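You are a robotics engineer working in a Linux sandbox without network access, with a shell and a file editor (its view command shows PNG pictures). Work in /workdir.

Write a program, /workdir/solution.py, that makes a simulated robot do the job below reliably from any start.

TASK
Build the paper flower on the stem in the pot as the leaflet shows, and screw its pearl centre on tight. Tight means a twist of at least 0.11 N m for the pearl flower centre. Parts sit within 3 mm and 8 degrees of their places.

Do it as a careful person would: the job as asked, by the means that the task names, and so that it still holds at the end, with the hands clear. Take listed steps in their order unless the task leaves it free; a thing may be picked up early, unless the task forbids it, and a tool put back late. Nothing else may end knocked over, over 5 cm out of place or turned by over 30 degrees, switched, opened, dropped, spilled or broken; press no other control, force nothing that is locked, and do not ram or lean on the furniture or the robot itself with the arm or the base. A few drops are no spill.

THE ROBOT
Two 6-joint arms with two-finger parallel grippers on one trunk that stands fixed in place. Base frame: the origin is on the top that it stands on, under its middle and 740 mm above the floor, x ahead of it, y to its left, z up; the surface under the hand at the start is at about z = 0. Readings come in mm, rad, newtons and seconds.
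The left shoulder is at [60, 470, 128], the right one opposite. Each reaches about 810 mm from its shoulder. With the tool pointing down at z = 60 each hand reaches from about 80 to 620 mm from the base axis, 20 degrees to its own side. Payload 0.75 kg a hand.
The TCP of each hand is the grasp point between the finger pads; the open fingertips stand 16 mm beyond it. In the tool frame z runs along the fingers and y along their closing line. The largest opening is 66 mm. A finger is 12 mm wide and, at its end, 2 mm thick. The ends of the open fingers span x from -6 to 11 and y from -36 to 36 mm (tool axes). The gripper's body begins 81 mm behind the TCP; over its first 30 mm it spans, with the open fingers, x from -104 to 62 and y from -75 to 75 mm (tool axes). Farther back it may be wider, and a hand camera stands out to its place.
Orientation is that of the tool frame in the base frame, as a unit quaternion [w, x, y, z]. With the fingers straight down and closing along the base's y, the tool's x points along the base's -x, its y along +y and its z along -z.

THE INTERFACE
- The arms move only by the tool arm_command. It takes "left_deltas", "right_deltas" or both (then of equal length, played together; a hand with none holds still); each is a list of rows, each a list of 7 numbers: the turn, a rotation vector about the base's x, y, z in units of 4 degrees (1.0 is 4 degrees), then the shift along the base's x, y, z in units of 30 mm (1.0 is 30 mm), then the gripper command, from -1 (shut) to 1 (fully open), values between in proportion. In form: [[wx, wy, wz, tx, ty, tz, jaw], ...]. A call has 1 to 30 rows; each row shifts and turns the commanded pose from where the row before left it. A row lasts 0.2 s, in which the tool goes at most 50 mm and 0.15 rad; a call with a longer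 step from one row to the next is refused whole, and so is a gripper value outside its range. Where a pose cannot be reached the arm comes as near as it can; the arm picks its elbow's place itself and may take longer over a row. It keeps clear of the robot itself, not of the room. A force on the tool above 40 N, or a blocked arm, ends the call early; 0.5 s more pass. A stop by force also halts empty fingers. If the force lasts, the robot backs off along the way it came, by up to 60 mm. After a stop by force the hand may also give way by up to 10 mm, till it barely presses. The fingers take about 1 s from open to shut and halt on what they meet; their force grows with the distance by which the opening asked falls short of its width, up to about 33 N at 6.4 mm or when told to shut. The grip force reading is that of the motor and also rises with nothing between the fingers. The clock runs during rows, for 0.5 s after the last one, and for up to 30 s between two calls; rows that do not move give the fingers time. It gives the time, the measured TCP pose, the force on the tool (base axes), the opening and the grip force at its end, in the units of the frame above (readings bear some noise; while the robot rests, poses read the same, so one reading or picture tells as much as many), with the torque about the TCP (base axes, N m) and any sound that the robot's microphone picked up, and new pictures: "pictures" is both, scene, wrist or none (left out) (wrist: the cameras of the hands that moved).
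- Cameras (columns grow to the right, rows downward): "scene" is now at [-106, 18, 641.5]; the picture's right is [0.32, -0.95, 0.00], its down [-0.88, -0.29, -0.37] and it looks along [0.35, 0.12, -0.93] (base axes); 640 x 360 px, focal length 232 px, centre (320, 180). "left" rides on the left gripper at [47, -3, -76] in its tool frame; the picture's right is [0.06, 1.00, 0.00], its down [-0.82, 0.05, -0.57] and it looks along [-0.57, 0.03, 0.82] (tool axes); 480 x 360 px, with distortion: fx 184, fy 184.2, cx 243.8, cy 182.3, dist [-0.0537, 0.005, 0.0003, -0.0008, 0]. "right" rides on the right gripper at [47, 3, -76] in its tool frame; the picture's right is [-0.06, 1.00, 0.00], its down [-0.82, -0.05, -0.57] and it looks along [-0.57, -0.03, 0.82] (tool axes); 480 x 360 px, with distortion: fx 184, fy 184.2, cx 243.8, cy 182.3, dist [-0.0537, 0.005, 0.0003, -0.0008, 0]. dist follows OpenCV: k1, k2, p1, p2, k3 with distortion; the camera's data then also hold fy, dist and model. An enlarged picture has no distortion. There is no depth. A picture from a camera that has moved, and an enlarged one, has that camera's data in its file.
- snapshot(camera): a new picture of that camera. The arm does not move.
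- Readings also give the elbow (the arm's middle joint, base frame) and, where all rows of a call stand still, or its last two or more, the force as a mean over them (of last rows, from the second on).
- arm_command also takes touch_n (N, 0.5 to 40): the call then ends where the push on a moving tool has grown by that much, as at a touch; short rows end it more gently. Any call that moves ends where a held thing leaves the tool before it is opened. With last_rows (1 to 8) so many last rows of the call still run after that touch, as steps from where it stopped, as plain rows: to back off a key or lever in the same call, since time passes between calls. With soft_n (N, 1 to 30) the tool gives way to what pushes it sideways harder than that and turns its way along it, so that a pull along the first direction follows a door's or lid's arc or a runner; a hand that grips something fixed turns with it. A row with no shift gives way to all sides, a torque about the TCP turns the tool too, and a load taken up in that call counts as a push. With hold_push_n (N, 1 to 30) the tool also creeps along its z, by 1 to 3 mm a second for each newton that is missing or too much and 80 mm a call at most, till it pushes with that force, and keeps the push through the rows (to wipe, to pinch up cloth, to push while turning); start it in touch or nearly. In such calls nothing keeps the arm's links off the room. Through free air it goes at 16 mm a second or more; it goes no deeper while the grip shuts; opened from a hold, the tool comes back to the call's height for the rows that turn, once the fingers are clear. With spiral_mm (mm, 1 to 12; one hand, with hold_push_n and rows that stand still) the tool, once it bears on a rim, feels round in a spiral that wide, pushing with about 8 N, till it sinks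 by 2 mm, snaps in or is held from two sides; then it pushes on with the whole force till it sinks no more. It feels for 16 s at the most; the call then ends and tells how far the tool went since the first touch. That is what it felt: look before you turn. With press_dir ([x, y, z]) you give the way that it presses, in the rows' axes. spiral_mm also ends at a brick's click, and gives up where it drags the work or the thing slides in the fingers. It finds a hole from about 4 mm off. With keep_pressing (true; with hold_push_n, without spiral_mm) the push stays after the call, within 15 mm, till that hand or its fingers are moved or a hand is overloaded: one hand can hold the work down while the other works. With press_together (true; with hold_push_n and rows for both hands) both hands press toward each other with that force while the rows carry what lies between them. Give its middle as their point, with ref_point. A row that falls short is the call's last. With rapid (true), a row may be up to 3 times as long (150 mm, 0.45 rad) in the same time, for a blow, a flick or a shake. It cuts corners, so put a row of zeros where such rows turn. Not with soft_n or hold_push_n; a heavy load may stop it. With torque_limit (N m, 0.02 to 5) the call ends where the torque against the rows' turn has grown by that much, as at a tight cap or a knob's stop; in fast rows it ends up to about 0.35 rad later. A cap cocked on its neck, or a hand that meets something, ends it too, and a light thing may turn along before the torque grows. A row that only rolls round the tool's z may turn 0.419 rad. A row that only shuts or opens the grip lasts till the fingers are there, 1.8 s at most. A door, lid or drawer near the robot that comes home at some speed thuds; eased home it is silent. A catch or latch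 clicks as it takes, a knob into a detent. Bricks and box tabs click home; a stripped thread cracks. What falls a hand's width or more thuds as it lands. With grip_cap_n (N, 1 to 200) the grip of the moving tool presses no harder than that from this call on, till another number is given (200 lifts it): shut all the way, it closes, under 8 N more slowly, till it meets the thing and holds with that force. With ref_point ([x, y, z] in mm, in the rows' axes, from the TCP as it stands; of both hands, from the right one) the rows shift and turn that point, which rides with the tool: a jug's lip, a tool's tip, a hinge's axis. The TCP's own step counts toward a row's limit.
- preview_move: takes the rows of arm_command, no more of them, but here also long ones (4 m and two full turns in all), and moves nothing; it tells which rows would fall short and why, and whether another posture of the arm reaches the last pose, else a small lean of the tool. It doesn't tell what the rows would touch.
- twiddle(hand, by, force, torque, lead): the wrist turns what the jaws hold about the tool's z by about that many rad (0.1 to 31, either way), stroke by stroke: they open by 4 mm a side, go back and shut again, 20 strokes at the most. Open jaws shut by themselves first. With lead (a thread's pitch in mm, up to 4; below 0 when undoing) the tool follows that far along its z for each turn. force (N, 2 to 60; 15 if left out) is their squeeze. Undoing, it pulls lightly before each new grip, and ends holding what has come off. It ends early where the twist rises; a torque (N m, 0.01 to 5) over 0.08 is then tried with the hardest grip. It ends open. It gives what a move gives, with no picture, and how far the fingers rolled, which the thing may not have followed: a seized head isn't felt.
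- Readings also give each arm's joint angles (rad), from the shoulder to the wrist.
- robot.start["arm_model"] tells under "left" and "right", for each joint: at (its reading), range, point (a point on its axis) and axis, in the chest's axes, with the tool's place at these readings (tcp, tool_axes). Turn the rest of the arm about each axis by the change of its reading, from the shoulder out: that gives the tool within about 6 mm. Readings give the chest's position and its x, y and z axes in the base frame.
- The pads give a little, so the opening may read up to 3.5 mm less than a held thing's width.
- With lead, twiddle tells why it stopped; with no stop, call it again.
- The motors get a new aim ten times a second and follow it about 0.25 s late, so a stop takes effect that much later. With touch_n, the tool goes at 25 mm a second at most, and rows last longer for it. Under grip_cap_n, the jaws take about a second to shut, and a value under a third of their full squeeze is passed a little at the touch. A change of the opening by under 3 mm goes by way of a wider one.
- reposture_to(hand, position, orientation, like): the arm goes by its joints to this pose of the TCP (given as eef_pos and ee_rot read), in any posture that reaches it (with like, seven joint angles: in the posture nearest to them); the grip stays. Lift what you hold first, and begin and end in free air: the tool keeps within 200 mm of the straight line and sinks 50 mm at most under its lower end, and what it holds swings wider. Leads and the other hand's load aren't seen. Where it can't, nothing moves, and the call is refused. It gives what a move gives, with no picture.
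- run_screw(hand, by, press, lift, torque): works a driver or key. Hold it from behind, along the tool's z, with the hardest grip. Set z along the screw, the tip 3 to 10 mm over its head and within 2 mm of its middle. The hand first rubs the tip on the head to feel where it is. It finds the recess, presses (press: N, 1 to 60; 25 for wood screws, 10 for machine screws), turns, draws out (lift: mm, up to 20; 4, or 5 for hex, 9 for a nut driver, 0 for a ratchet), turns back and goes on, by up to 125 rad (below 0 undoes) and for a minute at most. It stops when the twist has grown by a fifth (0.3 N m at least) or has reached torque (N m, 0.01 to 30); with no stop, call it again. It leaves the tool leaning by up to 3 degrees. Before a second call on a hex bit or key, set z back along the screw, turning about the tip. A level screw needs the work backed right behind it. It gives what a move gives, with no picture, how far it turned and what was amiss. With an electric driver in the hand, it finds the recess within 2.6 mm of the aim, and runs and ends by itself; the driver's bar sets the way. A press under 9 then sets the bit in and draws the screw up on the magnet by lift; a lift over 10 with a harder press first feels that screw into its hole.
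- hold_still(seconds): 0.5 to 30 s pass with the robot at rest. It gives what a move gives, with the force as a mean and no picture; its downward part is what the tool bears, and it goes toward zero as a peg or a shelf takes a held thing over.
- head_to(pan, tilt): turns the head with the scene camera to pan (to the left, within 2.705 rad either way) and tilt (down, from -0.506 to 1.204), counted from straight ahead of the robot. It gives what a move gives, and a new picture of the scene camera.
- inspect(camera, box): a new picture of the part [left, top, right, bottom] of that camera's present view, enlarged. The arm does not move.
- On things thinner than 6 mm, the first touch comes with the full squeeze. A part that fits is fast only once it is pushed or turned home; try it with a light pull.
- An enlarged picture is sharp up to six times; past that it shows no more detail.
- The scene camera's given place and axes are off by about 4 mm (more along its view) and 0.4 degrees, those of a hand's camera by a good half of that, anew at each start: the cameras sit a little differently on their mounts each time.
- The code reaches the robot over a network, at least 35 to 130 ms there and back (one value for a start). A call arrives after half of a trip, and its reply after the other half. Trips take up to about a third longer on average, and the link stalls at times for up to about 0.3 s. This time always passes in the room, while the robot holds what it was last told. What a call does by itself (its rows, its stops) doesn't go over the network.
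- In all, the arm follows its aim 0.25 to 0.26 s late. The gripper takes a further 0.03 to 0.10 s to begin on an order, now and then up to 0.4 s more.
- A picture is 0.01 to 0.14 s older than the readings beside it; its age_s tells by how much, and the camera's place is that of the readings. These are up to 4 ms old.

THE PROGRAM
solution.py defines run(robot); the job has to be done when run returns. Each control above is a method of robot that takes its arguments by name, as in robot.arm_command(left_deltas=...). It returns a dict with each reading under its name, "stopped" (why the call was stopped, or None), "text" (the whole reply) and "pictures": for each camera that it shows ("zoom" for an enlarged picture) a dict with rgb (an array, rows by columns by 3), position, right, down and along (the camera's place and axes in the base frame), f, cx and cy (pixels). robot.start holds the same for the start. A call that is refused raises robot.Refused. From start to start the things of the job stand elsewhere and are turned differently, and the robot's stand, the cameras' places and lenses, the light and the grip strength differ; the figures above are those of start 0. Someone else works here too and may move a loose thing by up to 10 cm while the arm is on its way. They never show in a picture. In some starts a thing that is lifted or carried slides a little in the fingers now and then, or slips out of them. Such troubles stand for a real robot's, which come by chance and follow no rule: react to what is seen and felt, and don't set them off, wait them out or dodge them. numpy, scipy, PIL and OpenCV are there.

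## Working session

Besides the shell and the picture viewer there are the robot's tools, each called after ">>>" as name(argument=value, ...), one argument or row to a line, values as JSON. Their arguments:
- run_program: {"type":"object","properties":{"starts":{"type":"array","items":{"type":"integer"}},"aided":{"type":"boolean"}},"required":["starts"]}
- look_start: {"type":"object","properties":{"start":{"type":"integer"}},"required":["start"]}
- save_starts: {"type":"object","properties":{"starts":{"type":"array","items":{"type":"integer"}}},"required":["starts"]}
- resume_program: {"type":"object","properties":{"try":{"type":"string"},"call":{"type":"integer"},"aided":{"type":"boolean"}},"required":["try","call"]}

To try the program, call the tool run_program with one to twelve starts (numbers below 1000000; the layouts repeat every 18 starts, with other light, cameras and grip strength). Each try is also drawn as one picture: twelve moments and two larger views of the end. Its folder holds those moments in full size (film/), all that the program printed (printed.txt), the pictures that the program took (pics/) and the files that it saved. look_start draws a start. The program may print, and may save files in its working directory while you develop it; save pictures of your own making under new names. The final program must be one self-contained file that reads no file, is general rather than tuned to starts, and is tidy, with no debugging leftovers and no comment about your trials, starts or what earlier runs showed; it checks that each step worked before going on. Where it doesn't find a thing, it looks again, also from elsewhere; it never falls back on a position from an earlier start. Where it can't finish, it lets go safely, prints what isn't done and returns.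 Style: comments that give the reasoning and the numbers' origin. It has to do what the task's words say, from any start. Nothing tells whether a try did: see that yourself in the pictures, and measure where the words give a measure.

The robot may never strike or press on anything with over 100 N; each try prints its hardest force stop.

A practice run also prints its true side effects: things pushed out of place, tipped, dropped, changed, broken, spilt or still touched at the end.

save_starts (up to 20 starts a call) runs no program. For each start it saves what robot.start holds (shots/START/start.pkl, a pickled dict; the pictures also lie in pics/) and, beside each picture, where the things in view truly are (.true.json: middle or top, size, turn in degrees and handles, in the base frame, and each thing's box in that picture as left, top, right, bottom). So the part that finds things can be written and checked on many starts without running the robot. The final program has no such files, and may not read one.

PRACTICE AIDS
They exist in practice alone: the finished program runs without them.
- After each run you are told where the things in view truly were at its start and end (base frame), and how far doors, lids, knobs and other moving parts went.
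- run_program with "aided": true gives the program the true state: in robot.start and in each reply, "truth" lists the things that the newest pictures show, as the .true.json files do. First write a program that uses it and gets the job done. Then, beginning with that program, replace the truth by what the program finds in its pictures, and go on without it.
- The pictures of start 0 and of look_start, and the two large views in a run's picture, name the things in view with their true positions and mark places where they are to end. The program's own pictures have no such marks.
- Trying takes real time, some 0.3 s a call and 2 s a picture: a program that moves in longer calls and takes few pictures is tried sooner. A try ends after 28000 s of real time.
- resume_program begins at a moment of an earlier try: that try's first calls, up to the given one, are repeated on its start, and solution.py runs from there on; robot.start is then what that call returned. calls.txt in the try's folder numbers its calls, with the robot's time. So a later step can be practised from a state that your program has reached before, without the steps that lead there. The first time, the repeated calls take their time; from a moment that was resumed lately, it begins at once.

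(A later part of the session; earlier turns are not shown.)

>>> run_program(
  starts=[111,112,113,114,115,116,117,118,119,120],
  aided=false,
)

```text
start 111: the program ran to its end; ended at 902 s after 680 calls; force stops 0; side effects: none; picture: runs/084_start111/film.png
truly, at the start (base frame, mm): weighted flower pot middle [187.0, 22.0, 99.0], turned 15.0 degrees; green paper leaf pair middle [479.0, -307.0, 18.0], turned 160.0 degrees; green stem sleeve middle [543.0, 306.0, 23.0], turned 176.0 degrees; teal paper calyx middle [439.0, -180.0, 12.0], turned -93.0 degrees; large purple petal ring middle [204.0, 231.0, 21.0], turned 144.0 degrees; pink petal ring middle [412.0, 149.0, 18.0], turned -78.0 degrees; small white petal ring middle [222.0, -261.0, 13.0], turned 105.0 degrees; yellow stamen ring middle [314.0, 7.0, 6.0], turned 135.0 degrees; pearl flower centre middle [135.0, -146.0, 12.0], turned 5.0 degrees; petal board middle [343.0, 265.0, 3.0], turned -90.0 degrees; leaf board middle [345.0, -226.0, 3.0], turned -90.0 degrees; flower leaflet middle [625.0, -32.0, 133.0], turned -90.0 degrees; orange t-shirt middle [297.0, 537.0, 40.0], its own corners (two of the hem, then the upper outer ends) [[378.0, 557.0, 11.0], [298.0, 570.0, 6.0], [224.0, 604.0, 6.0], [329.0, 459.0, 11.0]], the middle of its top edge [217.0, 499.0, 16.0], 19% lying open; t-shirt tray middle [383.0, 543.0, 23.0], turned -90.0 degrees
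truly, at the end (base frame, mm): weighted flower pot middle [187.0, 23.0, 99.0], turned 14.0 degrees; green paper leaf pair middle [186.0, 22.0, 82.0], turned 167.0 degrees; large purple petal ring middle [187.0, 23.0, 154.0], turned 16.0 degrees; pink petal ring middle [188.0, 23.0, 162.0], turned 45.0 degrees; small white petal ring middle [189.0, 22.0, 170.0], turned -15.0 degrees; yellow stamen ring middle [187.0, 23.0, 181.0], turned -76.0 degrees; pearl flower centre middle [187.0, 23.0, 199.0], turned -74.0 degrees; orange t-shirt middle [297.0, 537.0, 40.0], its own corners (two of the hem, then the upper outer ends) [[378.0, 557.0, 11.0], [298.0, 570.0, 6.0], [224.0, 604.0, 6.0], [329.0, 459.0, 11.0]], the middle of its top edge [217.0, 499.0, 16.0], 19% lying open; t-shirt tray middle [383.0, 543.0, 23.0], turned -90.0 degrees; blue t-shirt middle [467.0, 549.0, 34.0], its own corners (two of the hem, then the upper outer ends) [[514.0, 572.0, 6.0], [501.0, 512.0, 5.0], [479.0, 470.0, 5.0], [436.0, 579.0, 5.0]], the middle of its top edge [480.0, 493.0, 33.0], 19% lying open; petal board middle [343.0, 265.0, 3.0], turned -90.0 degrees; leaf board middle [345.0, -226.0, 3.0], turned -90.0 degrees
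The wrist felt a twist of at least 0.14 N m on the pearl, and the pot turned along by 0 degrees.
Done: all eight parts are on the stem, and the pearl is tight.

start 112: the program ran to its end; ended at 1065 s after 800 calls; force stops 0; side effects: none; picture: runs/084_start112/film.png
truly, at the start (base frame, mm): weighted flower pot middle [266.0, -13.0, 99.0], turned -176.0 degrees; green paper leaf pair middle [427.0, -214.0, 18.0], turned 65.0 degrees; green stem sleeve middle [398.0, -23.0, 23.0], turned -47.0 degrees; teal paper calyx middle [151.0, -312.0, 8.0], turned 91.0 degrees; large purple petal ring middle [406.0, 331.0, 21.0], turned 92.0 degrees; pink petal ring middle [245.0, 330.0, 18.0], turned -88.0 degrees; small white petal ring middle [304.0, -293.0, 13.0], turned 156.0 degrees; yellow stamen ring middle [203.0, 215.0, 11.0], turned -26.0 degrees; pearl flower centre middle [137.0, -19.0, 12.0], turned 3.0 degrees; leaf board middle [324.0, -263.0, 3.0], turned -89.0 degrees; petal board middle [349.0, 264.0, 3.0], turned -88.0 degrees; flower leaflet middle [623.0, -27.0, 133.0], turned -93.0 degrees; orange t-shirt middle [297.0, 537.0, 40.0], its own corners (two of the hem, then the upper outer ends) [[378.0, 557.0, 11.0], [298.0, 570.0, 6.0], [224.0, 604.0, 6.0], [329.0, 459.0, 11.0]], the middle of its top edge [217.0, 499.0, 16.0], 19% lying open
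truly, at the end (base frame, mm): weighted flower pot middle [267.0, -15.0, 99.0], turned -178.0 degrees; green paper leaf pair middle [267.0, -15.0, 82.0], turned 177.0 degrees; large purple petal ring middle [267.0, -15.0, 154.0], turned -92.0 degrees; pink petal ring middle [267.0, -14.0, 162.0], turned 56.0 degrees; small white petal ring middle [267.0, -17.0, 170.0], turned -78.0 degrees; yellow stamen ring middle [267.0, -15.0, 181.0], turned -118.0 degrees; pearl flower centre middle [267.0, -15.0, 199.0], turned 7.0 degrees; orange t-shirt middle [297.0, 537.0, 40.0], its own corners (two of the hem, then the upper outer ends) [[378.0, 557.0, 11.0], [298.0, 570.0, 6.0], [224.0, 604.0, 6.0], [329.0, 459.0, 11.0]], the middle of its top edge [217.0, 499.0, 16.0], 19% lying open; t-shirt tray middle [383.0, 543.0, 23.0], turned -90.0 degrees; blue t-shirt middle [467.0, 549.0, 34.0], its own corners (two of the hem, then the upper outer ends) [[514.0, 572.0, 6.0], [501.0, 512.0, 5.0], [479.0, 470.0, 5.0], [436.0, 579.0, 5.0]], the middle of its top edge [480.0, 493.0, 33.0], 19% lying open; petal board middle [350.0, 264.0, 3.0], turned -88.0 degrees; leaf board middle [324.0, -263.0, 3.0], turned -89.0 degrees
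Setback: the stamen ring has shifted in the fingers.
The wrist felt a twist of at least 0.17 N m on the pearl, and the pot turned along by 0 degrees.
Done: all eight parts are on the stem, and the pearl is tight.

start 113: the program ran to its end; ended at 896 s after 700 calls; force stops 0; side effects: none; picture: runs/084_start113/film.png
truly, at the start (base frame, mm): weighted flower pot middle [259.0, -2.0, 99.0], turned 88.0 degrees; green paper leaf pair middle [332.0, -315.0, 18.0], turned -167.0 degrees; green stem sleeve middle [352.0, -115.0, 29.0], turned -91.0 degrees; teal paper calyx middle [46.0, -245.0, 6.0], turned 121.0 degrees; large purple petal ring middle [446.0, 309.0, 21.0], turned 38.0 degrees; pink petal ring middle [212.0, 299.0, 18.0], turned -18.0 degrees; small white petal ring middle [437.0, 7.0, 7.0], turned -75.0 degrees; yellow stamen ring middle [152.0, 187.0, 6.0], turned 154.0 degrees; pearl flower centre middle [329.0, -225.0, 18.0], turned -73.0 degrees; leaf board middle [330.0, -219.0, 3.0], turned -90.0 degrees; petal board middle [343.0, 265.0, 3.0], turned -90.0 degrees; flower leaflet middle [625.0, -18.0, 133.0], turned -92.0 degrees
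truly, at the end (base frame, mm): weighted flower pot middle [176.0, 24.0, 99.0], turned 88.0 degrees; green paper leaf pair middle [176.0, 24.0, 82.0], turned -137.0 degrees; green stem sleeve middle [176.0, 24.0, 104.0], turned -116.0 degrees; teal paper calyx middle [179.0, 21.0, 133.0], turned -42.0 degrees; large purple petal ring middle [176.0, 24.0, 154.0], turned 71.0 degrees; pink petal ring middle [176.0, 25.0, 162.0], turned 41.0 degrees; small white petal ring middle [178.0, 26.0, 170.0], turned 40.0 degrees; yellow stamen ring middle [175.0, 24.0, 181.0], turned -24.0 degrees; pearl flower centre middle [176.0, 24.0, 199.0], turned -165.0 degrees; orange t-shirt middle [297.0, 537.0, 40.0], its own corners (two of the hem, then the upper outer ends) [[378.0, 556.0, 11.0], [298.0, 570.0, 6.0], [224.0, 604.0, 6.0], [329.0, 459.0, 11.0]], the middle of its top edge [217.0, 499.0, 16.0], 19% lying open; t-shirt tray middle [383.0, 543.0, 23.0], turned -90.0 degrees; blue t-shirt middle [467.0, 549.0, 34.0], its own corners (two of the hem, then the upper outer ends) [[514.0, 572.0, 6.0], [501.0, 512.0, 5.0], [480.0, 470.0, 5.0], [436.0, 579.0, 5.0]], the middle of its top edge [480.0, 493.0, 33.0], 19% lying open; petal board middle [343.0, 265.0, 3.0], turned -90.0 degrees; leaf board middle [330.0, -219.0, 3.0], turned -90.0 degrees
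The wrist felt a twist of at least 0.16 N m on the pearl, and the pot turned along by 0 degrees.
Done: all eight parts are on the stem, and the pearl is tight.

start 114: the program ran to its end; ended at 1130 s after 937 calls; force stops 0; side effects: none; picture: runs/084_start114/film.png
truly, at the start (base frame, mm): weighted flower pot middle [384.0, 8.0, 99.0], turned -170.0 degrees; green paper leaf pair middle [399.0, -147.0, 18.0], turned 154.0 degrees; green stem sleeve middle [347.0, 133.0, 29.0], turned -174.0 degrees; teal paper calyx middle [353.0, -292.0, 12.0], turned 148.0 degrees; large purple petal ring middle [482.0, 340.0, 21.0], turned -70.0 degrees; pink petal ring middle [187.0, 279.0, 16.0], turned 59.0 degrees; small white petal ring middle [213.0, -89.0, 10.0], turned 14.0 degrees; yellow stamen ring middle [157.0, 33.0, 6.0], turned 54.0 degrees; pearl flower centre middle [448.0, -281.0, 18.0], turned -73.0 degrees; leaf board middle [324.0, -229.0, 3.0], turned -87.0 degrees; petal board middle [341.0, 267.0, 3.0], turned -88.0 degrees; flower leaflet middle [630.0, 11.0, 133.0], turned -91.0 degrees
truly, at the end (base frame, mm): weighted flower pot middle [381.0, 8.0, 99.0], turned -174.0 degrees; green paper leaf pair middle [381.0, 8.0, 82.0], turned 92.0 degrees; green stem sleeve middle [382.0, 9.0, 104.0], turned -106.0 degrees; teal paper calyx middle [385.0, 11.0, 133.0], turned 43.0 degrees; large purple petal ring middle [380.0, 8.0, 154.0], turned 2.0 degrees; pink petal ring middle [380.0, 8.0, 162.0], turned -148.0 degrees; small white petal ring middle [383.0, 7.0, 170.0], turned -17.0 degrees; yellow stamen ring middle [381.0, 8.0, 181.0], turned -171.0 degrees; pearl flower centre middle [381.0, 8.0,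 199.0], turned 162.0 degrees; orange t-shirt middle [297.0, 537.0, 40.0], its own corners (two of the hem, then the upper outer ends) [[378.0, 556.0, 11.0], [298.0, 570.0, 6.0], [224.0, 604.0, 6.0], [329.0, 459.0, 11.0]], the middle of its top edge [217.0, 499.0, 16.0], 19% lying open; t-shirt tray middle [383.0, 543.0, 23.0], turned -90.0 degrees; blue t-shirt middle [467.0, 549.0, 34.0], its own corners (two of the hem, then the upper outer ends) [[514.0, 572.0, 6.0], [501.0, 512.0, 5.0], [480.0, 470.0, 5.0], [436.0, 579.0, 5.0]], the middle of its top edge [480.0, 493.0, 33.0], 19% lying open; petal board middle [342.0, 267.0, 3.0], turned -88.0 degrees; leaf board middle [324.0, -230.0, 3.0], turned -86.0 degrees
Setback: the purple ring has shifted in the fingers.
The wrist felt a twist of at least 0.19 N m on the pearl, and the pot turned along by 0 degrees.
Done: all eight parts are on the stem, and the pearl is tight.

start 115: the program ran to its end; ended at 1034 s after 770 calls; force stops 0; side effects: none; picture: runs/084_start115/film.png
truly, at the start (base frame, mm): weighted flower pot middle [210.0, 20.0, 99.0], turned 74.0 degrees; green paper leaf pair middle [145.0, -142.0, 12.0], turned 2.0 degrees; green stem sleeve middle [408.0, 85.0, 10.0], turned 174.0 degrees; teal paper calyx middle [409.0, -249.0, 12.0], turned 78.0 degrees; large purple petal ring middle [376.0, 330.0, 21.0], turned 87.0 degrees; pink petal ring middle [135.0, 296.0, 12.0], turned 6.0 degrees; small white petal ring middle [415.0, 10.0, 7.0], turned 179.0 degrees; yellow stamen ring middle [326.0, -13.0, 6.0], turned -87.0 degrees; pearl flower centre middle [100.0, -259.0, 12.0], turned -160.0 degrees; leaf board middle [345.0, -226.0, 3.0], turned -90.0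 degrees; petal board middle [313.0, 268.0, 3.0], turned -93.0 degrees; flower leaflet middle [619.0, 5.0, 133.0], turned -93.0 degrees; orange t-shirt middle [297.0, 537.0, 40.0], its own corners (two of the hem, then the upper outer ends) [[378.0, 557.0, 11.0], [298.0, 570.0, 6.0], [224.0, 604.0, 6.0], [329.0, 459.0, 11.0]], the middle of its top edge [217.0, 499.0, 16.0], 19% lying open
truly, at the end (base frame, mm): weighted flower pot middle [210.0, 21.0, 99.0], turned 72.0 degrees; green paper leaf pair middle [209.0, 20.0, 82.0], turned -147.0 degrees; green stem sleeve middle [210.0, 21.0, 104.0], turned -141.0 degrees; teal paper calyx middle [212.0, 17.0, 133.0], turned -52.0 degrees; large purple petal ring middle [209.0, 21.0, 154.0], turned 3.0 degrees; pink petal ring middle [211.0, 21.0, 162.0], turned 32.0 degrees; small white petal ring middle [207.0, 21.0, 170.0], turned 175.0 degrees; yellow stamen ring middle [210.0, 21.0, 181.0], turned 143.0 degrees; pearl flower centre middle [210.0, 21.0, 199.0], turned 111.0 degrees; orange t-shirt middle [297.0, 537.0, 40.0], its own corners (two of the hem, then the upper outer ends) [[378.0, 557.0, 11.0], [298.0, 570.0, 6.0], [224.0, 604.0, 6.0], [329.0, 459.0, 11.0]], the middle of its top edge [217.0, 499.0, 16.0], 19% lying open; t-shirt tray middle [383.0, 543.0, 23.0], turned -90.0 degrees; blue t-shirt middle [467.0, 549.0, 34.0], its own corners (two of the hem, then the upper outer ends) [[514.0, 572.0, 6.0], [501.0, 512.0, 5.0], [479.0, 470.0, 5.0], [436.0, 579.0, 5.0]], the middle of its top edge [480.0, 493.0, 33.0], 19% lying open; petal board middle [313.0, 268.0, 3.0], turned -93.0 degrees; leaf board middle [345.0, -226.0, 3.0], turned -90.0 degrees
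Setback: the white ring is not where it was.
The wrist felt a twist of at least 0.16 N m on the pearl, and the pot turned along by 0 degrees.
Done: all eight parts are on the stem, and the pearl is tight.

start 116: the program ran to its end; ended at 1186 s after 895 calls; force stops 0; side effects: none; picture: runs/084_start116/film.png
truly, at the start (base frame, mm): weighted flower pot middle [371.0, -6.0, 99.0], turned 41.0 degrees; green paper leaf pair middle [447.0, -328.0, 18.0], turned -156.0 degrees; green stem sleeve middle [148.0, 44.0, 23.0], turned 166.0 degrees; teal paper calyx middle [290.0, -414.0, 9.0], turned -13.0 degrees; large purple petal ring middle [380.0, 274.0, 21.0], turned 14.0 degrees; pink petal ring middle [52.0, 125.0, 12.0], turned -89.0 degrees; small white petal ring middle [194.0, -51.0, 7.0], turned -87.0 degrees; yellow stamen ring middle [250.0, 316.0, 12.0], turned -147.0 degrees; pearl flower centre middle [63.0, -244.0, 12.0], turned -178.0 degrees; petal board middle [350.0, 253.0, 3.0], turned -89.0 degrees; leaf board middle [318.0, -266.0, 3.0], turned -88.0 degrees; flower leaflet middle [627.0, -6.0, 133.0], turned -88.0 degrees; orange t-shirt middle [297.0, 537.0, 40.0], its own corners (two of the hem, then the upper outer ends) [[378.0, 557.0, 11.0], [298.0, 570.0, 6.0], [224.0, 604.0, 6.0], [329.0, 459.0, 11.0]], the middle of its top edge [217.0, 499.0, 16.0], 19% lying open; t-shirt tray middle [383.0, 543.0, 23.0], turned -90.0 degrees
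truly, at the end (base frame, mm): weighted flower pot middle [370.0, -6.0, 99.0], turned 36.0 degrees; green paper leaf pair middle [370.0, -6.0, 82.0], turned 89.0 degrees; green stem sleeve middle [370.0, -6.0, 104.0], turned 40.0 degrees; teal paper calyx middle [368.0, -3.0, 133.0], turned 111.0 degrees; large purple petal ring middle [370.0, -7.0, 154.0], turned 118.0 degrees; pink petal ring middle [369.0, -6.0, 162.0], turned -153.0 degrees; small white petal ring middle [370.0, -8.0, 170.0], turned -91.0 degrees; yellow stamen ring middle [370.0, -6.0, 181.0], turned 46.0 degrees; pearl flower centre middle [370.0, -6.0, 199.0], turned 44.0 degrees; orange t-shirt middle [297.0, 537.0, 40.0], its own corners (two of the hem, then the upper outer ends) [[378.0, 557.0, 11.0], [298.0, 570.0, 6.0], [224.0, 604.0, 6.0], [329.0, 459.0, 11.0]], the middle of its top edge [217.0, 499.0, 16.0], 19% lying open; t-shirt tray middle [383.0, 543.0, 23.0], turned -90.0 degrees; blue t-shirt middle [467.0, 549.0, 34.0], its own corners (two of the hem, then the upper outer ends) [[514.0, 572.0, 6.0], [501.0, 512.0, 5.0], [479.0, 470.0, 5.0], [436.0, 579.0, 5.0]], the middle of its top edge [480.0, 493.0, 33.0], 19% lying open; leaf board middle [318.0, -266.0, 3.0], turned -88.0 degrees; petal board middle [350.0, 253.0, 3.0], turned -89.0 degrees
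The wrist felt a twist of at least 0.12 N m on the pearl, and the pot turned along by 3 degrees.
Done: all eight parts are on the stem, and the pearl is tight.

start 117: the program ran to its end; ended at 1046 s after 807 calls; force stops 0; side effects: none; picture: runs/084_start117/film.png
truly, at the start (base frame, mm): weighted flower pot middle [390.0, 7.0, 99.0], turned -117.0 degrees; green paper leaf pair middle [428.0, -235.0, 18.0], turned 98.0 degrees; green stem sleeve middle [129.0, 203.0, 23.0], turned -1.0 degrees; teal paper calyx middle [303.0, -372.0, 11.0], turned 129.0 degrees; large purple petal ring middle [403.0, 330.0, 21.0], turned 90.0 degrees; pink petal ring middle [154.0, 18.0, 12.0], turned 121.0 degrees; small white petal ring middle [108.0, -168.0, 7.0], turned 76.0 degrees; yellow stamen ring middle [477.0, 186.0, 12.0], turned -156.0 degrees; pearl flower centre middle [189.0, -294.0, 16.0], turned -165.0 degrees; leaf board middle [343.0, -235.0, 3.0], turned -90.0 degrees; petal board middle [343.0, 265.0, 3.0], turned -90.0 degrees; flower leaflet middle [624.0, 0.0, 133.0], turned -89.0 degrees; orange t-shirt middle [297.0, 537.0, 40.0], its own corners (two of the hem, then the upper outer ends) [[378.0, 557.0, 11.0], [298.0, 570.0, 6.0], [224.0, 604.0, 6.0], [329.0, 459.0, 11.0]], the middle of its top edge [217.0, 499.0, 16.0], 19% lying open; t-shirt tray middle [383.0, 543.0, 23.0], turned -90.0 degrees
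truly, at the end (base frame, mm): weighted flower pot middle [388.0, 7.0, 99.0], turned -120.0 degrees; green paper leaf pair middle [388.0, 8.0, 82.0], turned -37.0 degrees; green stem sleeve middle [388.0, 7.0, 104.0], turned 173.0 degrees; teal paper calyx middle [385.0, 3.0, 133.0], turned -120.0 degrees; large purple petal ring middle [389.0, 8.0, 154.0], turned -67.0 degrees; pink petal ring middle [388.0, 7.0, 162.0], turned -36.0 degrees; small white petal ring middle [388.0, 5.0, 170.0], turned -109.0 degrees; yellow stamen ring middle [389.0, 7.0, 181.0], turned 80.0 degrees; pearl flower centre middle [388.0, 7.0, 199.0], turned 47.0 degrees; orange t-shirt middle [297.0, 537.0, 40.0], its own corners (two of the hem, then the upper outer ends) [[378.0, 557.0, 11.0], [298.0, 570.0, 6.0], [224.0, 604.0, 6.0], [329.0, 459.0, 11.0]], the middle of its top edge [217.0, 499.0, 16.0], 19% lying open; t-shirt tray middle [383.0, 543.0, 23.0], turned -90.0 degrees; blue t-shirt middle [467.0, 549.0, 34.0], its own corners (two of the hem, then the upper outer ends) [[514.0, 572.0, 6.0], [501.0, 512.0, 5.0], [479.0, 470.0, 5.0], [436.0, 579.0, 5.0]], the middle of its top edge [480.0, 493.0, 33.0], 19% lying open; petal board middle [343.0, 265.0, 3.0], turned -90.0 degrees; leaf board middle [343.0, -235.0, 3.0], turned -90.0 degrees
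The wrist felt a twist of at least 0.16 N m on the pearl, and the pot turned along by 1 degrees.
Done: all eight parts are on the stem, and the pearl is tight.

start 118: the program ran to its end; ended at 954 s after 811 calls; force stops 0; side effects: none; picture: runs/084_start118/film.png
truly, at the start (base frame, mm): weighted flower pot middle [284.0, -74.0, 99.0], turned -90.0 degrees; green paper leaf pair middle [470.0, -262.0, 18.0], turned -92.0 degrees; green stem sleeve middle [255.0, 116.0, 29.0], turned -98.0 degrees; teal paper calyx middle [108.0, -185.0, 6.0], turned 53.0 degrees; large purple petal ring middle [422.0, 120.0, 21.0], turned -102.0 degrees; pink petal ring middle [245.0, 258.0, 18.0], turned -39.0 degrees; small white petal ring middle [277.0, -242.0, 13.0], turned 65.0 degrees; yellow stamen ring middle [108.0, -73.0, 6.0], turned -116.0 degrees; pearl flower centre middle [408.0, -107.0, 12.0], turned -122.0 degrees; petal board middle [343.0, 165.0, 3.0], turned -90.0 degrees; leaf board middle [330.0, -352.0, 3.0], turned -92.0 degrees; flower leaflet middle [626.0, -112.0, 133.0], turned -88.0 degrees; orange t-shirt middle [297.0, 437.0, 40.0], its own corners (two of the hem, then the upper outer ends) [[378.0, 457.0, 11.0], [298.0, 470.0, 6.0], [224.0, 504.0, 6.0], [329.0, 359.0, 11.0]], the middle of its top edge [217.0, 399.0, 16.0], 19% lying open
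truly, at the end (base frame, mm): weighted flower pot middle [284.0, -73.0, 99.0], turned -91.0 degrees; green paper leaf pair middle [283.0, -74.0, 82.0], turned 153.0 degrees; green stem sleeve middle [285.0, -72.0, 104.0], turned 1.0 degrees; teal paper calyx middle [283.0, -77.0, 133.0], turned -112.0 degrees; large purple petal ring middle [285.0, -73.0, 154.0], turned -59.0 degrees; pink petal ring middle [285.0, -73.0, 162.0], turned 152.0 degrees; small white petal ring middle [286.0, -72.0, 170.0], turned 43.0 degrees; yellow stamen ring middle [285.0, -73.0, 181.0], turned 153.0 degrees; pearl flower centre middle [284.0, -73.0, 199.0], turned 160.0 degrees; orange t-shirt middle [297.0, 437.0, 40.0], its own corners (two of the hem, then the upper outer ends) [[378.0, 457.0, 11.0], [298.0, 470.0, 6.0], [224.0, 504.0, 6.0], [329.0, 359.0, 11.0]], the middle of its top edge [217.0, 399.0, 16.0], 19% lying open; t-shirt tray middle [383.0, 443.0, 23.0], turned -90.0 degrees; leaf board middle [330.0, -352.0, 3.0], turned -92.0 degrees; blue t-shirt middle [467.0, 449.0, 34.0], its own corners (two of the hem, then the upper outer ends) [[514.0, 472.0, 6.0], [501.0, 412.0, 5.0], [479.0, 370.0, 5.0], [436.0, 479.0, 5.0]], the middle of its top edge [480.0, 393.0, 33.0], 19% lying open; petal board middle [343.0, 165.0, 3.0], turned -90.0 degrees
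The wrist felt a twist of at least 0.16 N m on the pearl, and the pot turned along by 0 degrees.
Done: all eight parts are on the stem, and the pearl is tight.

start 119: the program ran to its end; ended at 766 s after 641 calls; force stops 0; side effects: none; picture: runs/084_start119/film.png
truly, at the start (base frame, mm): weighted flower pot middle [249.0, -2.0, 99.0], turned 177.0 degrees; green paper leaf pair middle [166.0, -134.0, 17.0], turned -17.0 degrees; green stem sleeve middle [334.0, 295.0, 29.0], turned -116.0 degrees; teal paper calyx middle [34.0, -316.0, 6.0], turned -76.0 degrees; large purple petal ring middle [456.0, 331.0, 21.0], turned 126.0 degrees; pink petal ring middle [195.0, 338.0, 18.0], turned -98.0 degrees; small white petal ring middle [432.0, -1.0, 7.0], turned -55.0 degrees; yellow stamen ring middle [308.0, 371.0, 12.0], turned -165.0 degrees; pearl flower centre middle [91.0, -4.0, 12.0], turned 126.0 degrees; blue t-shirt middle [467.0, 549.0, 34.0], its own corners (two of the hem, then the upper outer ends) [[514.0, 572.0, 6.0], [501.0, 512.0, 5.0], [480.0, 470.0, 5.0], [436.0, 579.0, 5.0]], the middle of its top edge [480.0, 493.0, 33.0], 19% lying open; petal board middle [314.0, 274.0, 3.0], turned -91.0 degrees; orange t-shirt middle [297.0, 537.0, 40.0], its own corners (two of the hem, then the upper outer ends) [[378.0, 556.0, 11.0], [298.0, 570.0, 6.0], [224.0, 604.0, 6.0], [329.0, 459.0, 11.0]], the middle of its top edge [217.0, 499.0, 16.0], 19% lying open; t-shirt tray middle [383.0, 543.0, 23.0], turned -90.0 degrees; flower leaflet middle [613.0, -18.0, 133.0], turned -90.0 degrees; leaf board middle [291.0, -271.0, 3.0], turned -104.0 degrees
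truly, at the end (base frame, mm): weighted flower pot middle [249.0, -2.0, 99.0], turned 177.0 degrees; green paper leaf pair middle [249.0, -3.0, 82.0], turned 167.0 degrees; large purple petal ring middle [249.0, -2.0, 154.0], turned -38.0 degrees; pink petal ring middle [249.0, -2.0, 162.0], turned 107.0 degrees; small white petal ring middle [249.0, -5.0, 170.0], turned -85.0 degrees; yellow stamen ring middle [249.0, -2.0, 181.0], turned 70.0 degrees; pearl flower centre middle [91.0, -4.0, 12.0], turned 126.0 degrees; orange t-shirt middle [297.0, 537.0, 40.0], its own corners (two of the hem, then the upper outer ends) [[378.0, 556.0, 11.0], [298.0, 570.0, 6.0], [224.0, 604.0, 6.0], [329.0, 459.0, 11.0]], the middle of its top edge [217.0, 499.0, 16.0], 19% lying open; t-shirt tray middle [383.0, 543.0, 23.0], turned -90.0 degrees; blue t-shirt middle [467.0, 549.0, 34.0], its own corners (two of the hem, then the upper outer ends) [[514.0, 572.0, 6.0], [501.0, 512.0, 5.0], [480.0, 470.0, 5.0], [436.0, 579.0, 5.0]], the middle of its top edge [480.0, 493.0, 33.0], 19% lying open; leaf board middle [291.0, -271.0, 3.0], turned -104.0 degrees; petal board middle [314.0, 274.0, 3.0], turned -91.0 degrees
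Setback: the pearl is not where it was.
Setback: the pearl is not where it was.
Setback: the pearl is not where it was.
Setback: the pearl is not where it was.
Setback: the pearl is not where it was.
Setback: the pearl is not where it was.
Setback: the pearl is not where it was.
Setback: the purple ring has shifted in the fingers.
Setback: no hand can take the pearl as it lies.
Setback: no hand can take the pearl as it lies.
Setback: no hand can take the pearl as it lies.
Setback: no hand can take the pearl as it lies.
Setback: no hand can take the pearl as it lies.
Setback: no hand can take the pearl as it lies.
Setback: no hand can take the pearl as it lies.
Setback: no hand can take the pearl as it lies.
Setback: no hand can take the pearl as it lies.
Giving up: 9 attempts have failed.
Not done: the pearl is not on the stem.
Not done: the pearl is not screwed tight.

start 120: the program ran to its end; ended at 1005 s after 762 calls; force stops 0; side effects: none; picture: runs/084_start120/film.png
truly, at the start (base frame, mm): weighted flower pot middle [266.0, 9.0, 99.0], turned -91.0 degrees; green paper leaf pair middle [416.0, -126.0, 18.0], turned 27.0 degrees; green stem sleeve middle [274.0, 352.0, 29.0], turned -162.0 degrees; teal paper calyx middle [391.0, -366.0, 12.0], turned 32.0 degrees; large purple petal ring middle [366.0, 170.0, 21.0], turned -92.0 degrees; pink petal ring middle [111.0, 240.0, 12.0], turned 166.0 degrees; small white petal ring middle [105.0, -133.0, 7.0], turned 119.0 degrees; yellow stamen ring middle [90.0, 130.0, 6.0], turned -158.0 degrees; pearl flower centre middle [125.0, -364.0, 12.0], turned 15.0 degrees; petal board middle [352.0, 260.0, 3.0], turned -92.0 degrees; leaf board middle [350.0, -244.0, 3.0],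 turned -87.0 degrees; flower leaflet middle [625.0, -2.0, 133.0], turned -91.0 degrees; orange t-shirt middle [297.0, 537.0, 40.0], its own corners (two of the hem, then the upper outer ends) [[378.0, 556.0, 11.0], [298.0, 570.0, 6.0], [224.0, 604.0, 6.0], [329.0, 459.0, 11.0]], the middle of its top edge [217.0, 499.0, 16.0], 19% lying open
truly, at the end (base frame, mm): weighted flower pot middle [264.0, 10.0, 99.0], turned -93.0 degrees; green paper leaf pair middle [264.0, 9.0, 82.0], turned 97.0 degrees; teal paper calyx middle [260.0, 9.0, 133.0], turned -168.0 degrees; large purple petal ring middle [264.0, 9.0, 154.0], turned -115.0 degrees; pink petal ring middle [265.0, 9.0, 162.0], turned -86.0 degrees; small white petal ring middle [267.0, 9.0, 170.0], turned -12.0 degrees; yellow stamen ring middle [264.0, 10.0, 181.0], turned -29.0 degrees; pearl flower centre middle [264.0, 10.0, 199.0], turned -114.0 degrees; orange t-shirt middle [297.0, 537.0, 40.0], its own corners (two of the hem, then the upper outer ends) [[378.0, 556.0, 11.0], [298.0, 570.0, 6.0], [224.0, 604.0, 6.0], [329.0, 459.0, 11.0]], the middle of its top edge [217.0, 499.0, 16.0], 19% lying open; t-shirt tray middle [383.0, 543.0, 23.0], turned -90.0 degrees; blue t-shirt middle [467.0, 549.0, 34.0], its own corners (two of the hem, then the upper outer ends) [[514.0, 572.0, 6.0], [501.0, 512.0, 5.0], [480.0, 470.0, 5.0], [436.0, 579.0, 5.0]], the middle of its top edge [480.0, 493.0, 33.0], 19% lying open; petal board middle [352.0, 260.0, 3.0], turned -92.0 degrees; leaf board middle [350.0, -244.0, 3.0], turned -87.0 degrees
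The wrist felt a twist of at least 0.15 N m on the pearl, and the pot turned along by 1 degrees.
Done: all eight parts are on the stem, and the pearl is tight.
```

```bash
cd /workdir && cat > chk.py <<'E'
D={111:(167,None,16,45,-15),112:(177,None,-92,56,-78),113:(-137,-42,71,41,40),114:(92,43,2,-148,-17),115:(-147,-52,3,32,175),116:(89,111,118,-153,-91),117:(-37,-120,-67,-36,-109),118:(153,-112,-59,152,43),119:(167,None,-38,107,-85),120:(97,-168,-115,-86,-12)}
w=lambda a,m:(a+m/2)%m-m/2
for s,(l,c,p,k,h) in D.items(): print(s,None if c is None else w(c-l-23,36),w(p-l-30,60),w(k-l,60),w(h-l,36))
E
./py chk.py; ./py mont.py m_end.png 4 400 $(for d in runs/084_start*; do ls $d/film/11_*; done); ls runs/084_start119/pics | grep png | head -90 | tr '\n' ' '; cat src/60_job.py
```

```text
111 None -1.0 -2.0 -2.0
112 None 1.0 -1.0 -3.0
113 0.0 -2.0 -2.0 -3.0
114 0.0 0.0 0.0 -1.0
115 0.0 0.0 -1.0 -2.0
116 -1.0 -1.0 -2.0 0.0
117 2.0 0.0 1.0 0.0
118 0.0 -2.0 -1.0 -2.0
119 None 5.0 0.0 0.0
120 0.0 -2.0 -3.0 -1.0
000_left.png 000_right.png 000_scene.png 004_scene.png 005_zoom.png 008_zoom.png 009_left.png 011_left.png 014_left.png 016_left.png 020_left.png 023_left.png 026_left.png 028_left.png 031_left.png 035_zoom.png 036_right.png 039_right.png 041_right.png 044_right.png 046_right.png 049_right.png 051_right.png 054_right.png 058_right.png 061_zoom.png 062_zoom.png 063_zoom.png 064_zoom.png 065_zoom.png 066_zoom.png 067_zoom.png 068_zoom.png 069_zoom.png 070_zoom.png 071_zoom.png 072_zoom.png 073_zoom.png 075_zoom.png 076_zoom.png 077_zoom.png 078_zoom.png 081_zoom.png 085_zoom.png 086_zoom.png 087_zoom.png 088_zoom.png 089_zoom.png 090_zoom.png 091_zoom.png 092_zoom.png 093_zoom.png 094_zoom.png 095_zoom.png 096_zoom.png 097_zoom.png 100_zoom.png 104_zoom.png 105_zoom.png 106_zoom.png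 107_zoom.png 108_zoom.png 109_zoom.png 110_zoom.png 111_zoom.png 112_zoom.png 113_zoom.png 114_zoom.png 115_zoom.png 116_zoom.png 119_zoom.png 123_zoom.png 124_zoom.png 125_zoom.png 126_zoom.png 127_zoom.png 128_zoom.png 129_zoom.png 130_zoom.png 131_zoom.png 132_zoom.png 133_zoom.png 134_zoom.png 135_zoom.png 138_zoom.png 141_zoom.png 142_zoom.png 144_zoom.png 145_zoom.png 146_zoom.png 

# ------------------------------------------------------------------------------------------------
# Taking parts up and setting them down
# ------------------------------------------------------------------------------------------------

PINCH = np.array([2.5, 0, 16])  # the point of the fingers' ends through which a held part's axis runs
HEADINGS = np.arange(60) * 6 * DEG  # 6 degrees divide the symmetry of every part
HOVER = STEM_TOP + 30  # parts are carried at this height, above all that can be moved
CRAMPED = 190.0  # within this distance of the stem, the flower may be in a hand's way

Grip = namedtuple("Grip", "arm hold")  # hold: the part's pose in tool axes


def hold_of(part, lean, spin):
    """The part's pose in the hand. With a lean of 26 degrees the hand's camera looks down its hole."""
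    low_corner = {SLEEVE: 28.0, PEARL: 3.0}.get(part, 1.0)  # a hub is held all the way down to its petals
    pinch = PINCH if lean else FINGERTIPS  # held straight, the part lies on the axis of the last joint
    return shift(*pinch) @ turn(1, np.pi - lean) @ turn(2, spin) @ shift(z=-low_corner - 4.5 * abs(np.sin(lean)))


def holds_of(part, lean):
    """All holds with that lean. The pearl is taken by two of its flats."""
    return hold_of(part, lean, HEADINGS[::5] if part is PEARL else HEADINGS)


def on_edge(part, pose):
    """A ring that leans on something can still be taken by its hub, from its open side."""
    return isinstance(part, Ring) and FALLEN < tilt_of(pose) < np.pi - FALLEN


def tool_round(part, pose, grip, height=0.0):
    """The tool's pose at that height over its grip on the part, or as near to that as the robot allows.
    Next to the arm's foot the hand turns, so that both fingertips get equally far."""
    before_petals = min(height, 15) * pose[:3, 2] * on_edge(part, pose)
    turns = turn(2, np.array(sorted(range(-30, 31, 3), key=abs)) * DEG)
    tools = shift(*height * UP + before_petals) @ pose @ turns @ inverse(grip.hold)
    shut, wide = (grip.arm.way_out(tools, opening) for opening in (2 * part.radius, FULL_OPENING))
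    best = norm(shut + wide, axis=1).argmin() if tilt_of(pose) < FALLEN else 0
    return shift(*shut[best]) @ tools[best]


def best_of(choices, trouble):
    """Of tuples that begin with a merit, the rest of the best."""
    merit, *choice = max(choices, key=lambda choice: choice[0], default=[NO_WAY])
    if merit < NO_WAY / 2:
        raise Setback(trouble)
    return choice


def merits(arm, tools, part, ignore):
    """Millimetres of clearance up to 25, and up to 10 more for room in the joints; under 4 mm will not do.
    Each mishap in a like posture takes up to 10 off, so that the next attempt is made another way."""
    q = arm.joints_for(tools)
    gap = arm.clearance(q, 2 * (part.radius + EASE), NO_LOAD, (*HANDS, *ignore), False)
    merit = np.minimum(gap, 25) + 25 * np.minimum(arm.reserve(q), 0.4) - abs(q[..., 5]) / 2
    mishaps = sum(np.exp(-2 * norm(q - posture, axis=-1)) for posture in arm.mishaps)
    return np.where(gap > 4, merit - 10 * mishaps, NO_WAY)


class Handling:
    """Both arms and the cameras, at work on loose parts."""

    def __init__(self, robot):
        self.calibration, self.room = Calibration(robot.start), Room()
        self.arms = [Arm(robot, hand, self.calibration, self.room) for hand in HANDS]
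        self.eyes = Eyes(robot, self.calibration, self.room)
        self.survey = Survey(self.eyes, self.calibration, self.room)

    def withdraw(self):
        """Let go of all but a part that is being carried, and clear the head's view."""
        for arm in self.arms:
            if arm.held and (arm.held in self.survey.stack or not arm.grips):
                arm.rest()
                arm.release()
            arm.rise(STEM_TOP + 70)
        self.survey.stand_back()

    def bench_merits(self, arm, part, tools):
        """How well the hand can come down to these poses, with both fingertips level and above the bench.
        If it leans by more than 66 degrees, its wrist no longer steers the fingertips sideways."""
        ignore = (part, FLOWER[1]) if self.survey.places[part][2] > SOIL_TOP else (part,)  # and what it lies on
        merit = np.min([merits(arm, shift(z=z) @ tools, part, ignore) for z in (0, 30, 70)], 0)
        merit = np.where(tools[..., 2, 2] < -0.4, merit, NO_WAY)
        opening = 2 * (part.radius + EASE)
        corners = apply(tools, tip_corners(opening))
        too_low = np.maximum(self.calibration.floor(corners, 1.0) - corners[..., 2], 0).max(-1)
        return merit - 5 * too_low - norm(arm.way_out(tools, opening), axis=-1) - 20 * abs(tools[..., 2, 1])

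    def reach(self, part, pose, grip, views=()):
        """Bring the open fingers round the part, and give its pose. There are two looks on the way down,
        at the angle of the grasp, so that what errors are left cancel."""
        arm, hold = grip
        arm.opening = FULL_OPENING
        above = max(STEM_TOP - seat_of(part), 32) if part in self.survey.stack else 70
        arm.travel(arm.joints_for(tool_round(part, pose, grip, above)))
        # Over a ring the fingertips stop 4 mm short. The stamens stand 3.5 mm higher than petals do.
        short = 4 * isinstance(part, Ring) + 3.5 * (part is STAMENS)
        for height, radius in ((22, part.span + 20), (short, 30)):
            view = self.eyes.zoom_on(arm.hand, apply(pose, part.middle), radius)
            views = (view, *views)
            if part is PEARL and tilt_of(pose) < FALLEN:
                near = fit = sight_pearl(view, pose, 12)
            else:
                near = recognise(view, part, [pose], 12, [0.03, 0.03, 0.1, 3, 3, 3])
                fit = fit_outline(views, part, near.pose, LOOSE)
            if (near.quality + fit.quality) / 2 < SURE:
                raise Setback(f"the {part.name} is not where it was")
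            spin = yaw_of(inverse(pose) @ fit.pose)  # as far as the part looks the same, the hand need not follow that
            pose = fit.pose @ turn(2, wrap(spin, 2 * np.pi / part.fold) - spin)
            arm.opening = min(part.breadth(hold) + 2 * EASE + height, FULL_OPENING)
            arm.glide(tool_round(part, pose, grip, height), 4 + height / 3)
        return pose

    def grasp(self, part, pose, grip):
        """Go the last millimetres, as far as a touch of 3 N lets the fingers sink, and shut them."""
        arm, tool = grip.arm, tool_round(part, pose, grip)
        target = apply(tool, PINCH)
        miss = apply(arm.tool, PINCH) - target
        if norm(miss[:2]) > 4 or miss[2] < -3:
            arm.glide(tool, 4)
        for _ in range(2):  # steering a leaning hand also lifts it a little
            arm.feed(PINCH, target + UP, 3)
            arm.settle(PINCH, target, 0.8)
        hold = inverse(arm.tool) @ pose
        hold[1, 3] -= apply(hold, part.middle)[1]  # the fingers centre it
        arm.held, arm.hold = part, hold
        arm.set_opening(0)
        arm.check_grip()

    def pick(self, part, sighting, grip):
        """Take a loose part, and lift it to the height at which it is carried."""
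        pose = self.reach(part, sighting.pose, grip, [sighting.view])
        if isinstance(part, Ring):  # next to the hub, its petals let the fingers go deepest
            grip.arm.set_opening(part.breadth(grip.hold) + 4)
        self.grasp(part, pose, grip)
        del self.room.things[part]
        self.survey.handled.add(part)
        grip.arm.rise(HOVER)
        grip.arm.check_grip()

    def free_spots(self, part, arm, hold):
        """Upright poses on even ground, well away from the flower and in the head's sight, with their merits.
        The best lie 400 mm from the shoulder that is nearer to the pot."""
        spots = np.array(list(itertools.product(range(130, 500, 40), range(-400, 400, 40), [0.0])))
        spots[:, 2] = self.calibration.floor(spots, 20)
        even = spots[:, 2] == self.calibration.floor(spots, -20)
        spots = spots[even & (norm(spots - self.survey.pot, axis=1) > CRAMPED)]
        to_head = unit(self.eyes.wide["scene"].eye - spots)
        sight_lines = spots[:, None] + to_head[:, None] * np.arange(0, 300, 30)[:, None]
        spots = spots[self.room.gap(np.insert(sight_lines, 3, part.span, -1), (part, *HANDS)) > 20]
        poses, holds = (shift(*spots.T)[:, None] @ turn(2, HEADINGS[::5])).reshape(-1, 4, 4), [hold]
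        if hold[2, 2] > -0.25:
            # Taken upside down, it can only be turned past its edge, and left to topple from there.
            # Taken square from the side, it can only be laid down again, so that a leaning hand can take it.
            height, lean = (part.span + 9, 115 * DEG) if hold[2, 2] > 0.5 else (part.radius, np.pi)
            poses = poses @ shift(z=height) @ turn(1, lean) @ shift(*-apply(hold, part.middle)) @ hold
            if hold[2, 2] <= 0.5:
                holds.append(shift(*PINCH) @ turn(1, -45 * DEG) @ shift(*-PINCH) @ hold)
        shoulder = min((other.chain.shoulder for other in self.arms), key=lambda point: norm(point - self.survey.pot))
        detour = abs(norm(poses[:, :3, 3] - shoulder, axis=1) - 400)
        merit = np.min([self.bench_merits(arm, part, poses @ inverse(each)) for each in holds], 0)
        return zip(merit - detour / 20, poses)

    def put_down(self, arm):
        """Lower the held part onto a free spot till it touches, and let it go."""
        part = arm.held
        pose, = best_of(self.free_spots(part, arm, arm.hold), f"there is no room to put the {part.name} down")
        tool = pose @ inverse(arm.hold)
        arm.travel(arm.joints_for(shift(z=50) @ tool))
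        arm.glide(shift(z=10) @ tool, 6)
        arm.feed(PINCH, apply(tool, PINCH) - UP, 3)
        arm.release()
        self.survey.note_part(part, pose)
        arm.rise(120)

    def bench_grips(self, part, pose):
        """Ways (merit, grip, the part's pose) to take a part so that it can be stood up. One that lies on its side is
        taken with the fingertips below its middle and the hand leaning halfway or, as a last resort, from above.
        The sleeve may stand on either end."""
        fallen, upturned = tilt_of(pose) > FALLEN, tilt_of(pose) > np.pi - FALLEN
        poses = [pose, pose @ shift(z=part.height) @ turn(0, np.pi)] if fallen and part is SLEEVE else [pose]
        leans = (-132, -135, -138) if upturned else (-90, -60, -45, -30, 35, 48) if fallen else range(-54, 43, 6)
        for arm, lean, either in itertools.product(self.arms, leans, poses):
            holds = shift(z=-5 * (fallen and not on_edge(part, pose))) @ holds_of(part, lean * DEG)
            if part.breadth(holds[0]) < FULL_OPENING - EASE:
                merit = self.bench_merits(arm, part, either @ inverse(holds))
                yield merit.max() - 60 * (lean == -90), Grip(arm, holds[merit.argmax()]), either

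    def set_aside(self, part, sighting):
        """Stand a part upright in a free spot."""
        choices = [(merit + max((spot[0] for spot in self.free_spots(part, *grip)), default=NO_WAY), grip, pose)
                   for merit, grip, pose in self.bench_grips(part, sighting.pose) if merit > NO_WAY / 2]
        grip, pose = best_of(choices, f"no hand can take the {part.name} as it lies")
        self.pick(part, sighting._replace(pose=pose), grip)
        self.put_down(grip.arm)
        self.survey.stand_back()

    def make_room(self, ring):
        """Set aside the parts that no hand could well get at once this wide ring is on the stem."""
        survey = self.survey
        for part in PARTS[PARTS.index(ring) + 1:]:
            if part in survey.places and norm(survey.places[part] - survey.pot) < CRAMPED:
                sighting, best = survey.find_part(part), []
                for coming in ([ring], []):
                    survey.note_pot(survey.pot, coming)
                    best.append(max((way[0] for way in self.bench_grips(part, sighting.pose)), default=NO_WAY))
                if best[0] < min(best[1] - 3, 20):
                    self.set_aside(part, sighting)

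    def insist(self, arm, sighting):
        """A held part that does not show as it should is put down before it falls."""
        part = arm.held
        if sighting.quality < SURE:
            arm.rise(HOVER + 30)
            self.put_down(arm)
            raise Setback(f"the {part.name} has shifted in the fingers")

    def sight_held(self, arm):
        """The part's pose in the hand as it is now: it may have slid."""
        arm.rest()
        arm.check_grip()
        part, pose = arm.held, arm.tool @ arm.hold
        view = self.eyes.zoom_on(arm.hand, apply(pose, UP * part.height), part.radius + (8 if part is PEARL else 5))
        hub = sight_pearl(view, pose, 8) if part is PEARL else sight_hub(view, part, pose)
        self.insist(arm, hub)
        arm.hold = inverse(arm.tool) @ hub.pose
        return hub

    def sight_petals(self, arm):
        """A held ring may also have turned in the fingers, or tipped."""
        pose = arm.tool @ arm.hold
        view = self.eyes.zoom_on(arm.hand, pose[:3, 3], arm.held.span + 10)
        guesses = list(pose @ turn(2, np.arange(-21, 22, 3) * DEG))
        petals = recognise(view, Covered(arm.held), guesses, 2, [0.01, 0.01, 0.2, 0.3, 0.3, 1])
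        self.insist(arm, petals)
        arm.hold = arm.hold @ turn(2, yaw_of(inverse(pose) @ petals.pose))


# ------------------------------------------------------------------------------------------------
# Putting parts on the stem
# ------------------------------------------------------------------------------------------------

# Turn of each ring's first petal from the first leaf, as the leaflet's steps and its view from above show.
TURNS = {CALYX: 59 * DEG, PURPLE: 30 * DEG, PINK: 0.0, WHITE: 0.0}
LEANS = np.array([26, 32, 18, 38]) * DEG  # of the hand against a held part's axis, best first
SLEEVE_LEANS = np.array([26, 29, 23]) * DEG  # beyond these, the camera does not see through its long hole
PEARL_LEANS = np.array([0, -10, -18, -26, -34, -42]) * DEG  # the farther the pot, the more the hand has to lean


class Threading(Handling):
    """Each part is aimed by the camera of the hand that holds it, so the errors of the readings drop out."""

    def __init__(self, robot):
        super().__init__(robot)
        self.offsets = {hand: np.zeros(3) for hand in HANDS}  # where each hand saw the stem, less where the head did

    def stem_for(self, arm):
        """The foot of the stem's axis, as this hand has to aim for it."""
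        return self.survey.pot + self.offsets[arm.hand]

    def yaws_for(self, part):
        """All the ways in which the part may be turned on the stem."""
        if part in TURNS:
            return self.survey.leaf_yaw + TURNS[part] + np.arange(part.fold) * 2 * np.pi / part.fold
        return HEADINGS[::2]

    def tool_for(self, arm, yaw, z):
        """The tool's pose with its part on the stem's axis."""
        return shift(*self.stem_for(arm) + UP * z) @ turn(2, yaw) @ inverse(arm.hold)

    def stem_merits(self, arm, part, holds):
        """For each hold and each yaw that the leaflet allows, how well the arm can thread the part."""
        tools = shift(*self.stem_for(arm)) @ turn(2, self.yaws_for(part)) @ inverse(holds)[..., None, :, :]
        heights = (HOVER, seat_of(part) + 10)
        return np.min([merits(arm, shift(z=z) @ tools, part, (*FLOWER, part)) for z in heights], 0)

    def choose_grip(self, part, pose, least):
        """The best grip for both picking a part up and threading it; None if it lacks the least merit."""
        choices = []
        leans, cost = {PEARL: (PEARL_LEANS, 20), SLEEVE: (SLEEVE_LEANS, 100)}.get(part, (LEANS, 50))
        for arm, lean in itertools.product(self.arms, leans):
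            holds = holds_of(part, lean)
            merit = self.bench_merits(arm, part, pose @ inverse(holds)) + self.stem_merits(arm, part, holds).max(1)
            choices.append((merit.max() - cost * abs(lean - leans[0]), Grip(arm, holds[merit.argmax()])))
        merit, grip = max(choices, key=lambda choice: choice[0])
        return grip if merit > least and (tilt_of(pose) < FALLEN or on_edge(part, pose)) else None

    def fetch(self, part):
        """The arm that holds the part, picking it up if need be. If it lies awkwardly, it is first set aside."""
        for arm in self.arms:
            if arm.held is part:
                return arm
        for least_merit in (30, 0, 0):
            sighting = self.survey.find_part(part)
            grip = self.choose_grip(part, sighting.pose, least_merit)
            if grip:
                self.pick(part, sighting, grip)
                return grip.arm
            self.set_aside(part, sighting)
        raise Setback(f"no hand can take the {part.name} to the stem")

    def bring_to_stem(self, arm):
        """Carry the held part over the stem. Gives the yaw at which it is to go on."""
        yaw, = best_of(zip(self.stem_merits(arm, arm.held, arm.hold), self.yaws_for(arm.held)),
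                       f"the {arm.hand} hand does not reach the stem with this hold")
        arm.travel(arm.joints_for(self.tool_for(arm, yaw, HOVER)))
        arm.check_grip()
        return yaw

    def thread_on(self, arm, yaw):
        """Aim through the hole at the stem's end, and feed the part onto it."""
        part = arm.held
        self.sight_held(arm)
        if part in TURNS:
            self.sight_petals(arm)
        for _ in range(4):
            arm.glide(self.tool_for(arm, yaw, STEM_TOP + 8), 4)
            for tolerance in (1.0, 0.6):
                hub = self.sight_held(arm)
                foot = sight_tip(hub.view, part, hub.pose, self.survey.thread, self.stem_for(arm))
                if foot is None:
                    raise Setback(f"the stem does not show through the {part.name}")
                self.offsets[arm.hand][:2] = (foot - self.survey.pot)[:2]
                arm.settle(arm.hold[:3, 3], foot, tolerance)
            if arm.feed(arm.hold[:3, 3], foot + UP * (STEM_TOP - 9), 7):
                return
        raise Setback(f"the {part.name} does not go onto the stem")

    def let_down(self, arm, yaw):
        """Lead the part down to its seat, or as far as the stem's end stays clear of the hand's camera."""
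        lowest = STEM_TOP + 15 - norm(arm.hold[:3, 3] - self.calibration.mount(arm.hand)[:3, 3])
        height = max(seat_of(arm.held) + 2, lowest)
        arm.glide(self.tool_for(arm, yaw, height), 6)
        arm.feed(arm.hold[:3, 3], self.stem_for(arm) + UP * (height + 2), 3)  # a ring that falls far would spin
        arm.release()

    def misturn(self, part, pose):
        """How far a ring on the stem is turned from what the leaflet shows."""
        return wrap(yaw_of(pose) - self.yaws_for(part)[0], 2 * np.pi / part.fold)

    def align(self, part, pose):
        """Take the topmost ring again, and turn it as the leaflet shows. It is held high on its hub:
        fingers that press on its petals would drag the rings below it round."""
        goal, choices = pose @ turn(2, -self.misturn(part, pose)), []
        poses = np.array([pose, goal, shift(z=HOVER - seat_of(part)) @ pose])[:, None]
        for arm, lean in itertools.product(self.arms, LEANS):
            holds = holds_of(part, lean) @ shift(z=-5)
            merit = merits(arm, poses @ inverse(holds), part, FLOWER).min(0)
            choices.append((merit.max() - 50 * abs(lean - LEANS[0]), Grip(arm, holds[merit.argmax()])))
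        grip, = best_of(choices, f"no hand can turn the {part.name}")
        pose = self.reach(part, pose, grip)
        self.offsets[grip.arm.hand][:2] = (pose[:3, 3] - self.survey.pot)[:2]
        self.grasp(part, upright(part, pose), grip)
        self.let_down(grip.arm, yaw_of(goal))

    def sight_stem_end(self, arm, yaw):
        """The pearl has no hole to look through, so the hand looks past it on either side."""
        foot, views = self.stem_for(arm), []
        over = arm.joints_for(self.tool_for(arm, yaw, HOVER))
        for swing in (-0.05, 0.05):  # only the turret moves, so the two places are known well
            arm.free_move([over + np.eye(6)[0] * swing])
            arm.rest()
            views.append(self.eyes.zoom_on(arm.hand, foot + Thread.middle, 18))
        hub = triangulate(views, foot + UP * seat_of(PEARL), STAMENS.radius - 0.3, 9)  # the middle of its chamfer
        above = hub.pose[:3, 3] + UP * 11.8  # so far the stem stands out beyond that
        tip = triangulate(views, above, STEM_FLAT, 1.5)
        if hub.quality < 0.35 or max(hub.quality, tip.quality) < SURE:
            raise Setback("the stem's end is not where it was")
        self.offsets[arm.hand] = (tip.pose[:3, 3] if tip.quality > SURE else above) - UP * STEM_TOP - self.survey.pot

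    def start_pearl(self, arm, yaw):
        """In its hole, the stem's end goes 4 mm deep before the thread begins."""
        for _ in range(4):
            self.sight_stem_end(arm, yaw)
            self.sight_held(arm)
            arm.glide(self.tool_for(arm, yaw, STEM_TOP + 20))
            arm.glide(self.tool_for(arm, yaw, STEM_TOP + 7), 4)
            arm.settle(arm.hold[:3, 3], self.stem_for(arm), 0.5)
            arm.feed(arm.hold[:3, 3], self.stem_for(arm) + UP * (STEM_TOP - 7), 5)
            if (arm.tool @ arm.hold)[2, 3] - self.stem_for(arm)[2] < STEM_TOP - 2.2:
                return
            arm.glide(self.tool_for(arm, yaw, HOVER))
        raise Setback("the pearl does not go onto the stem")
```

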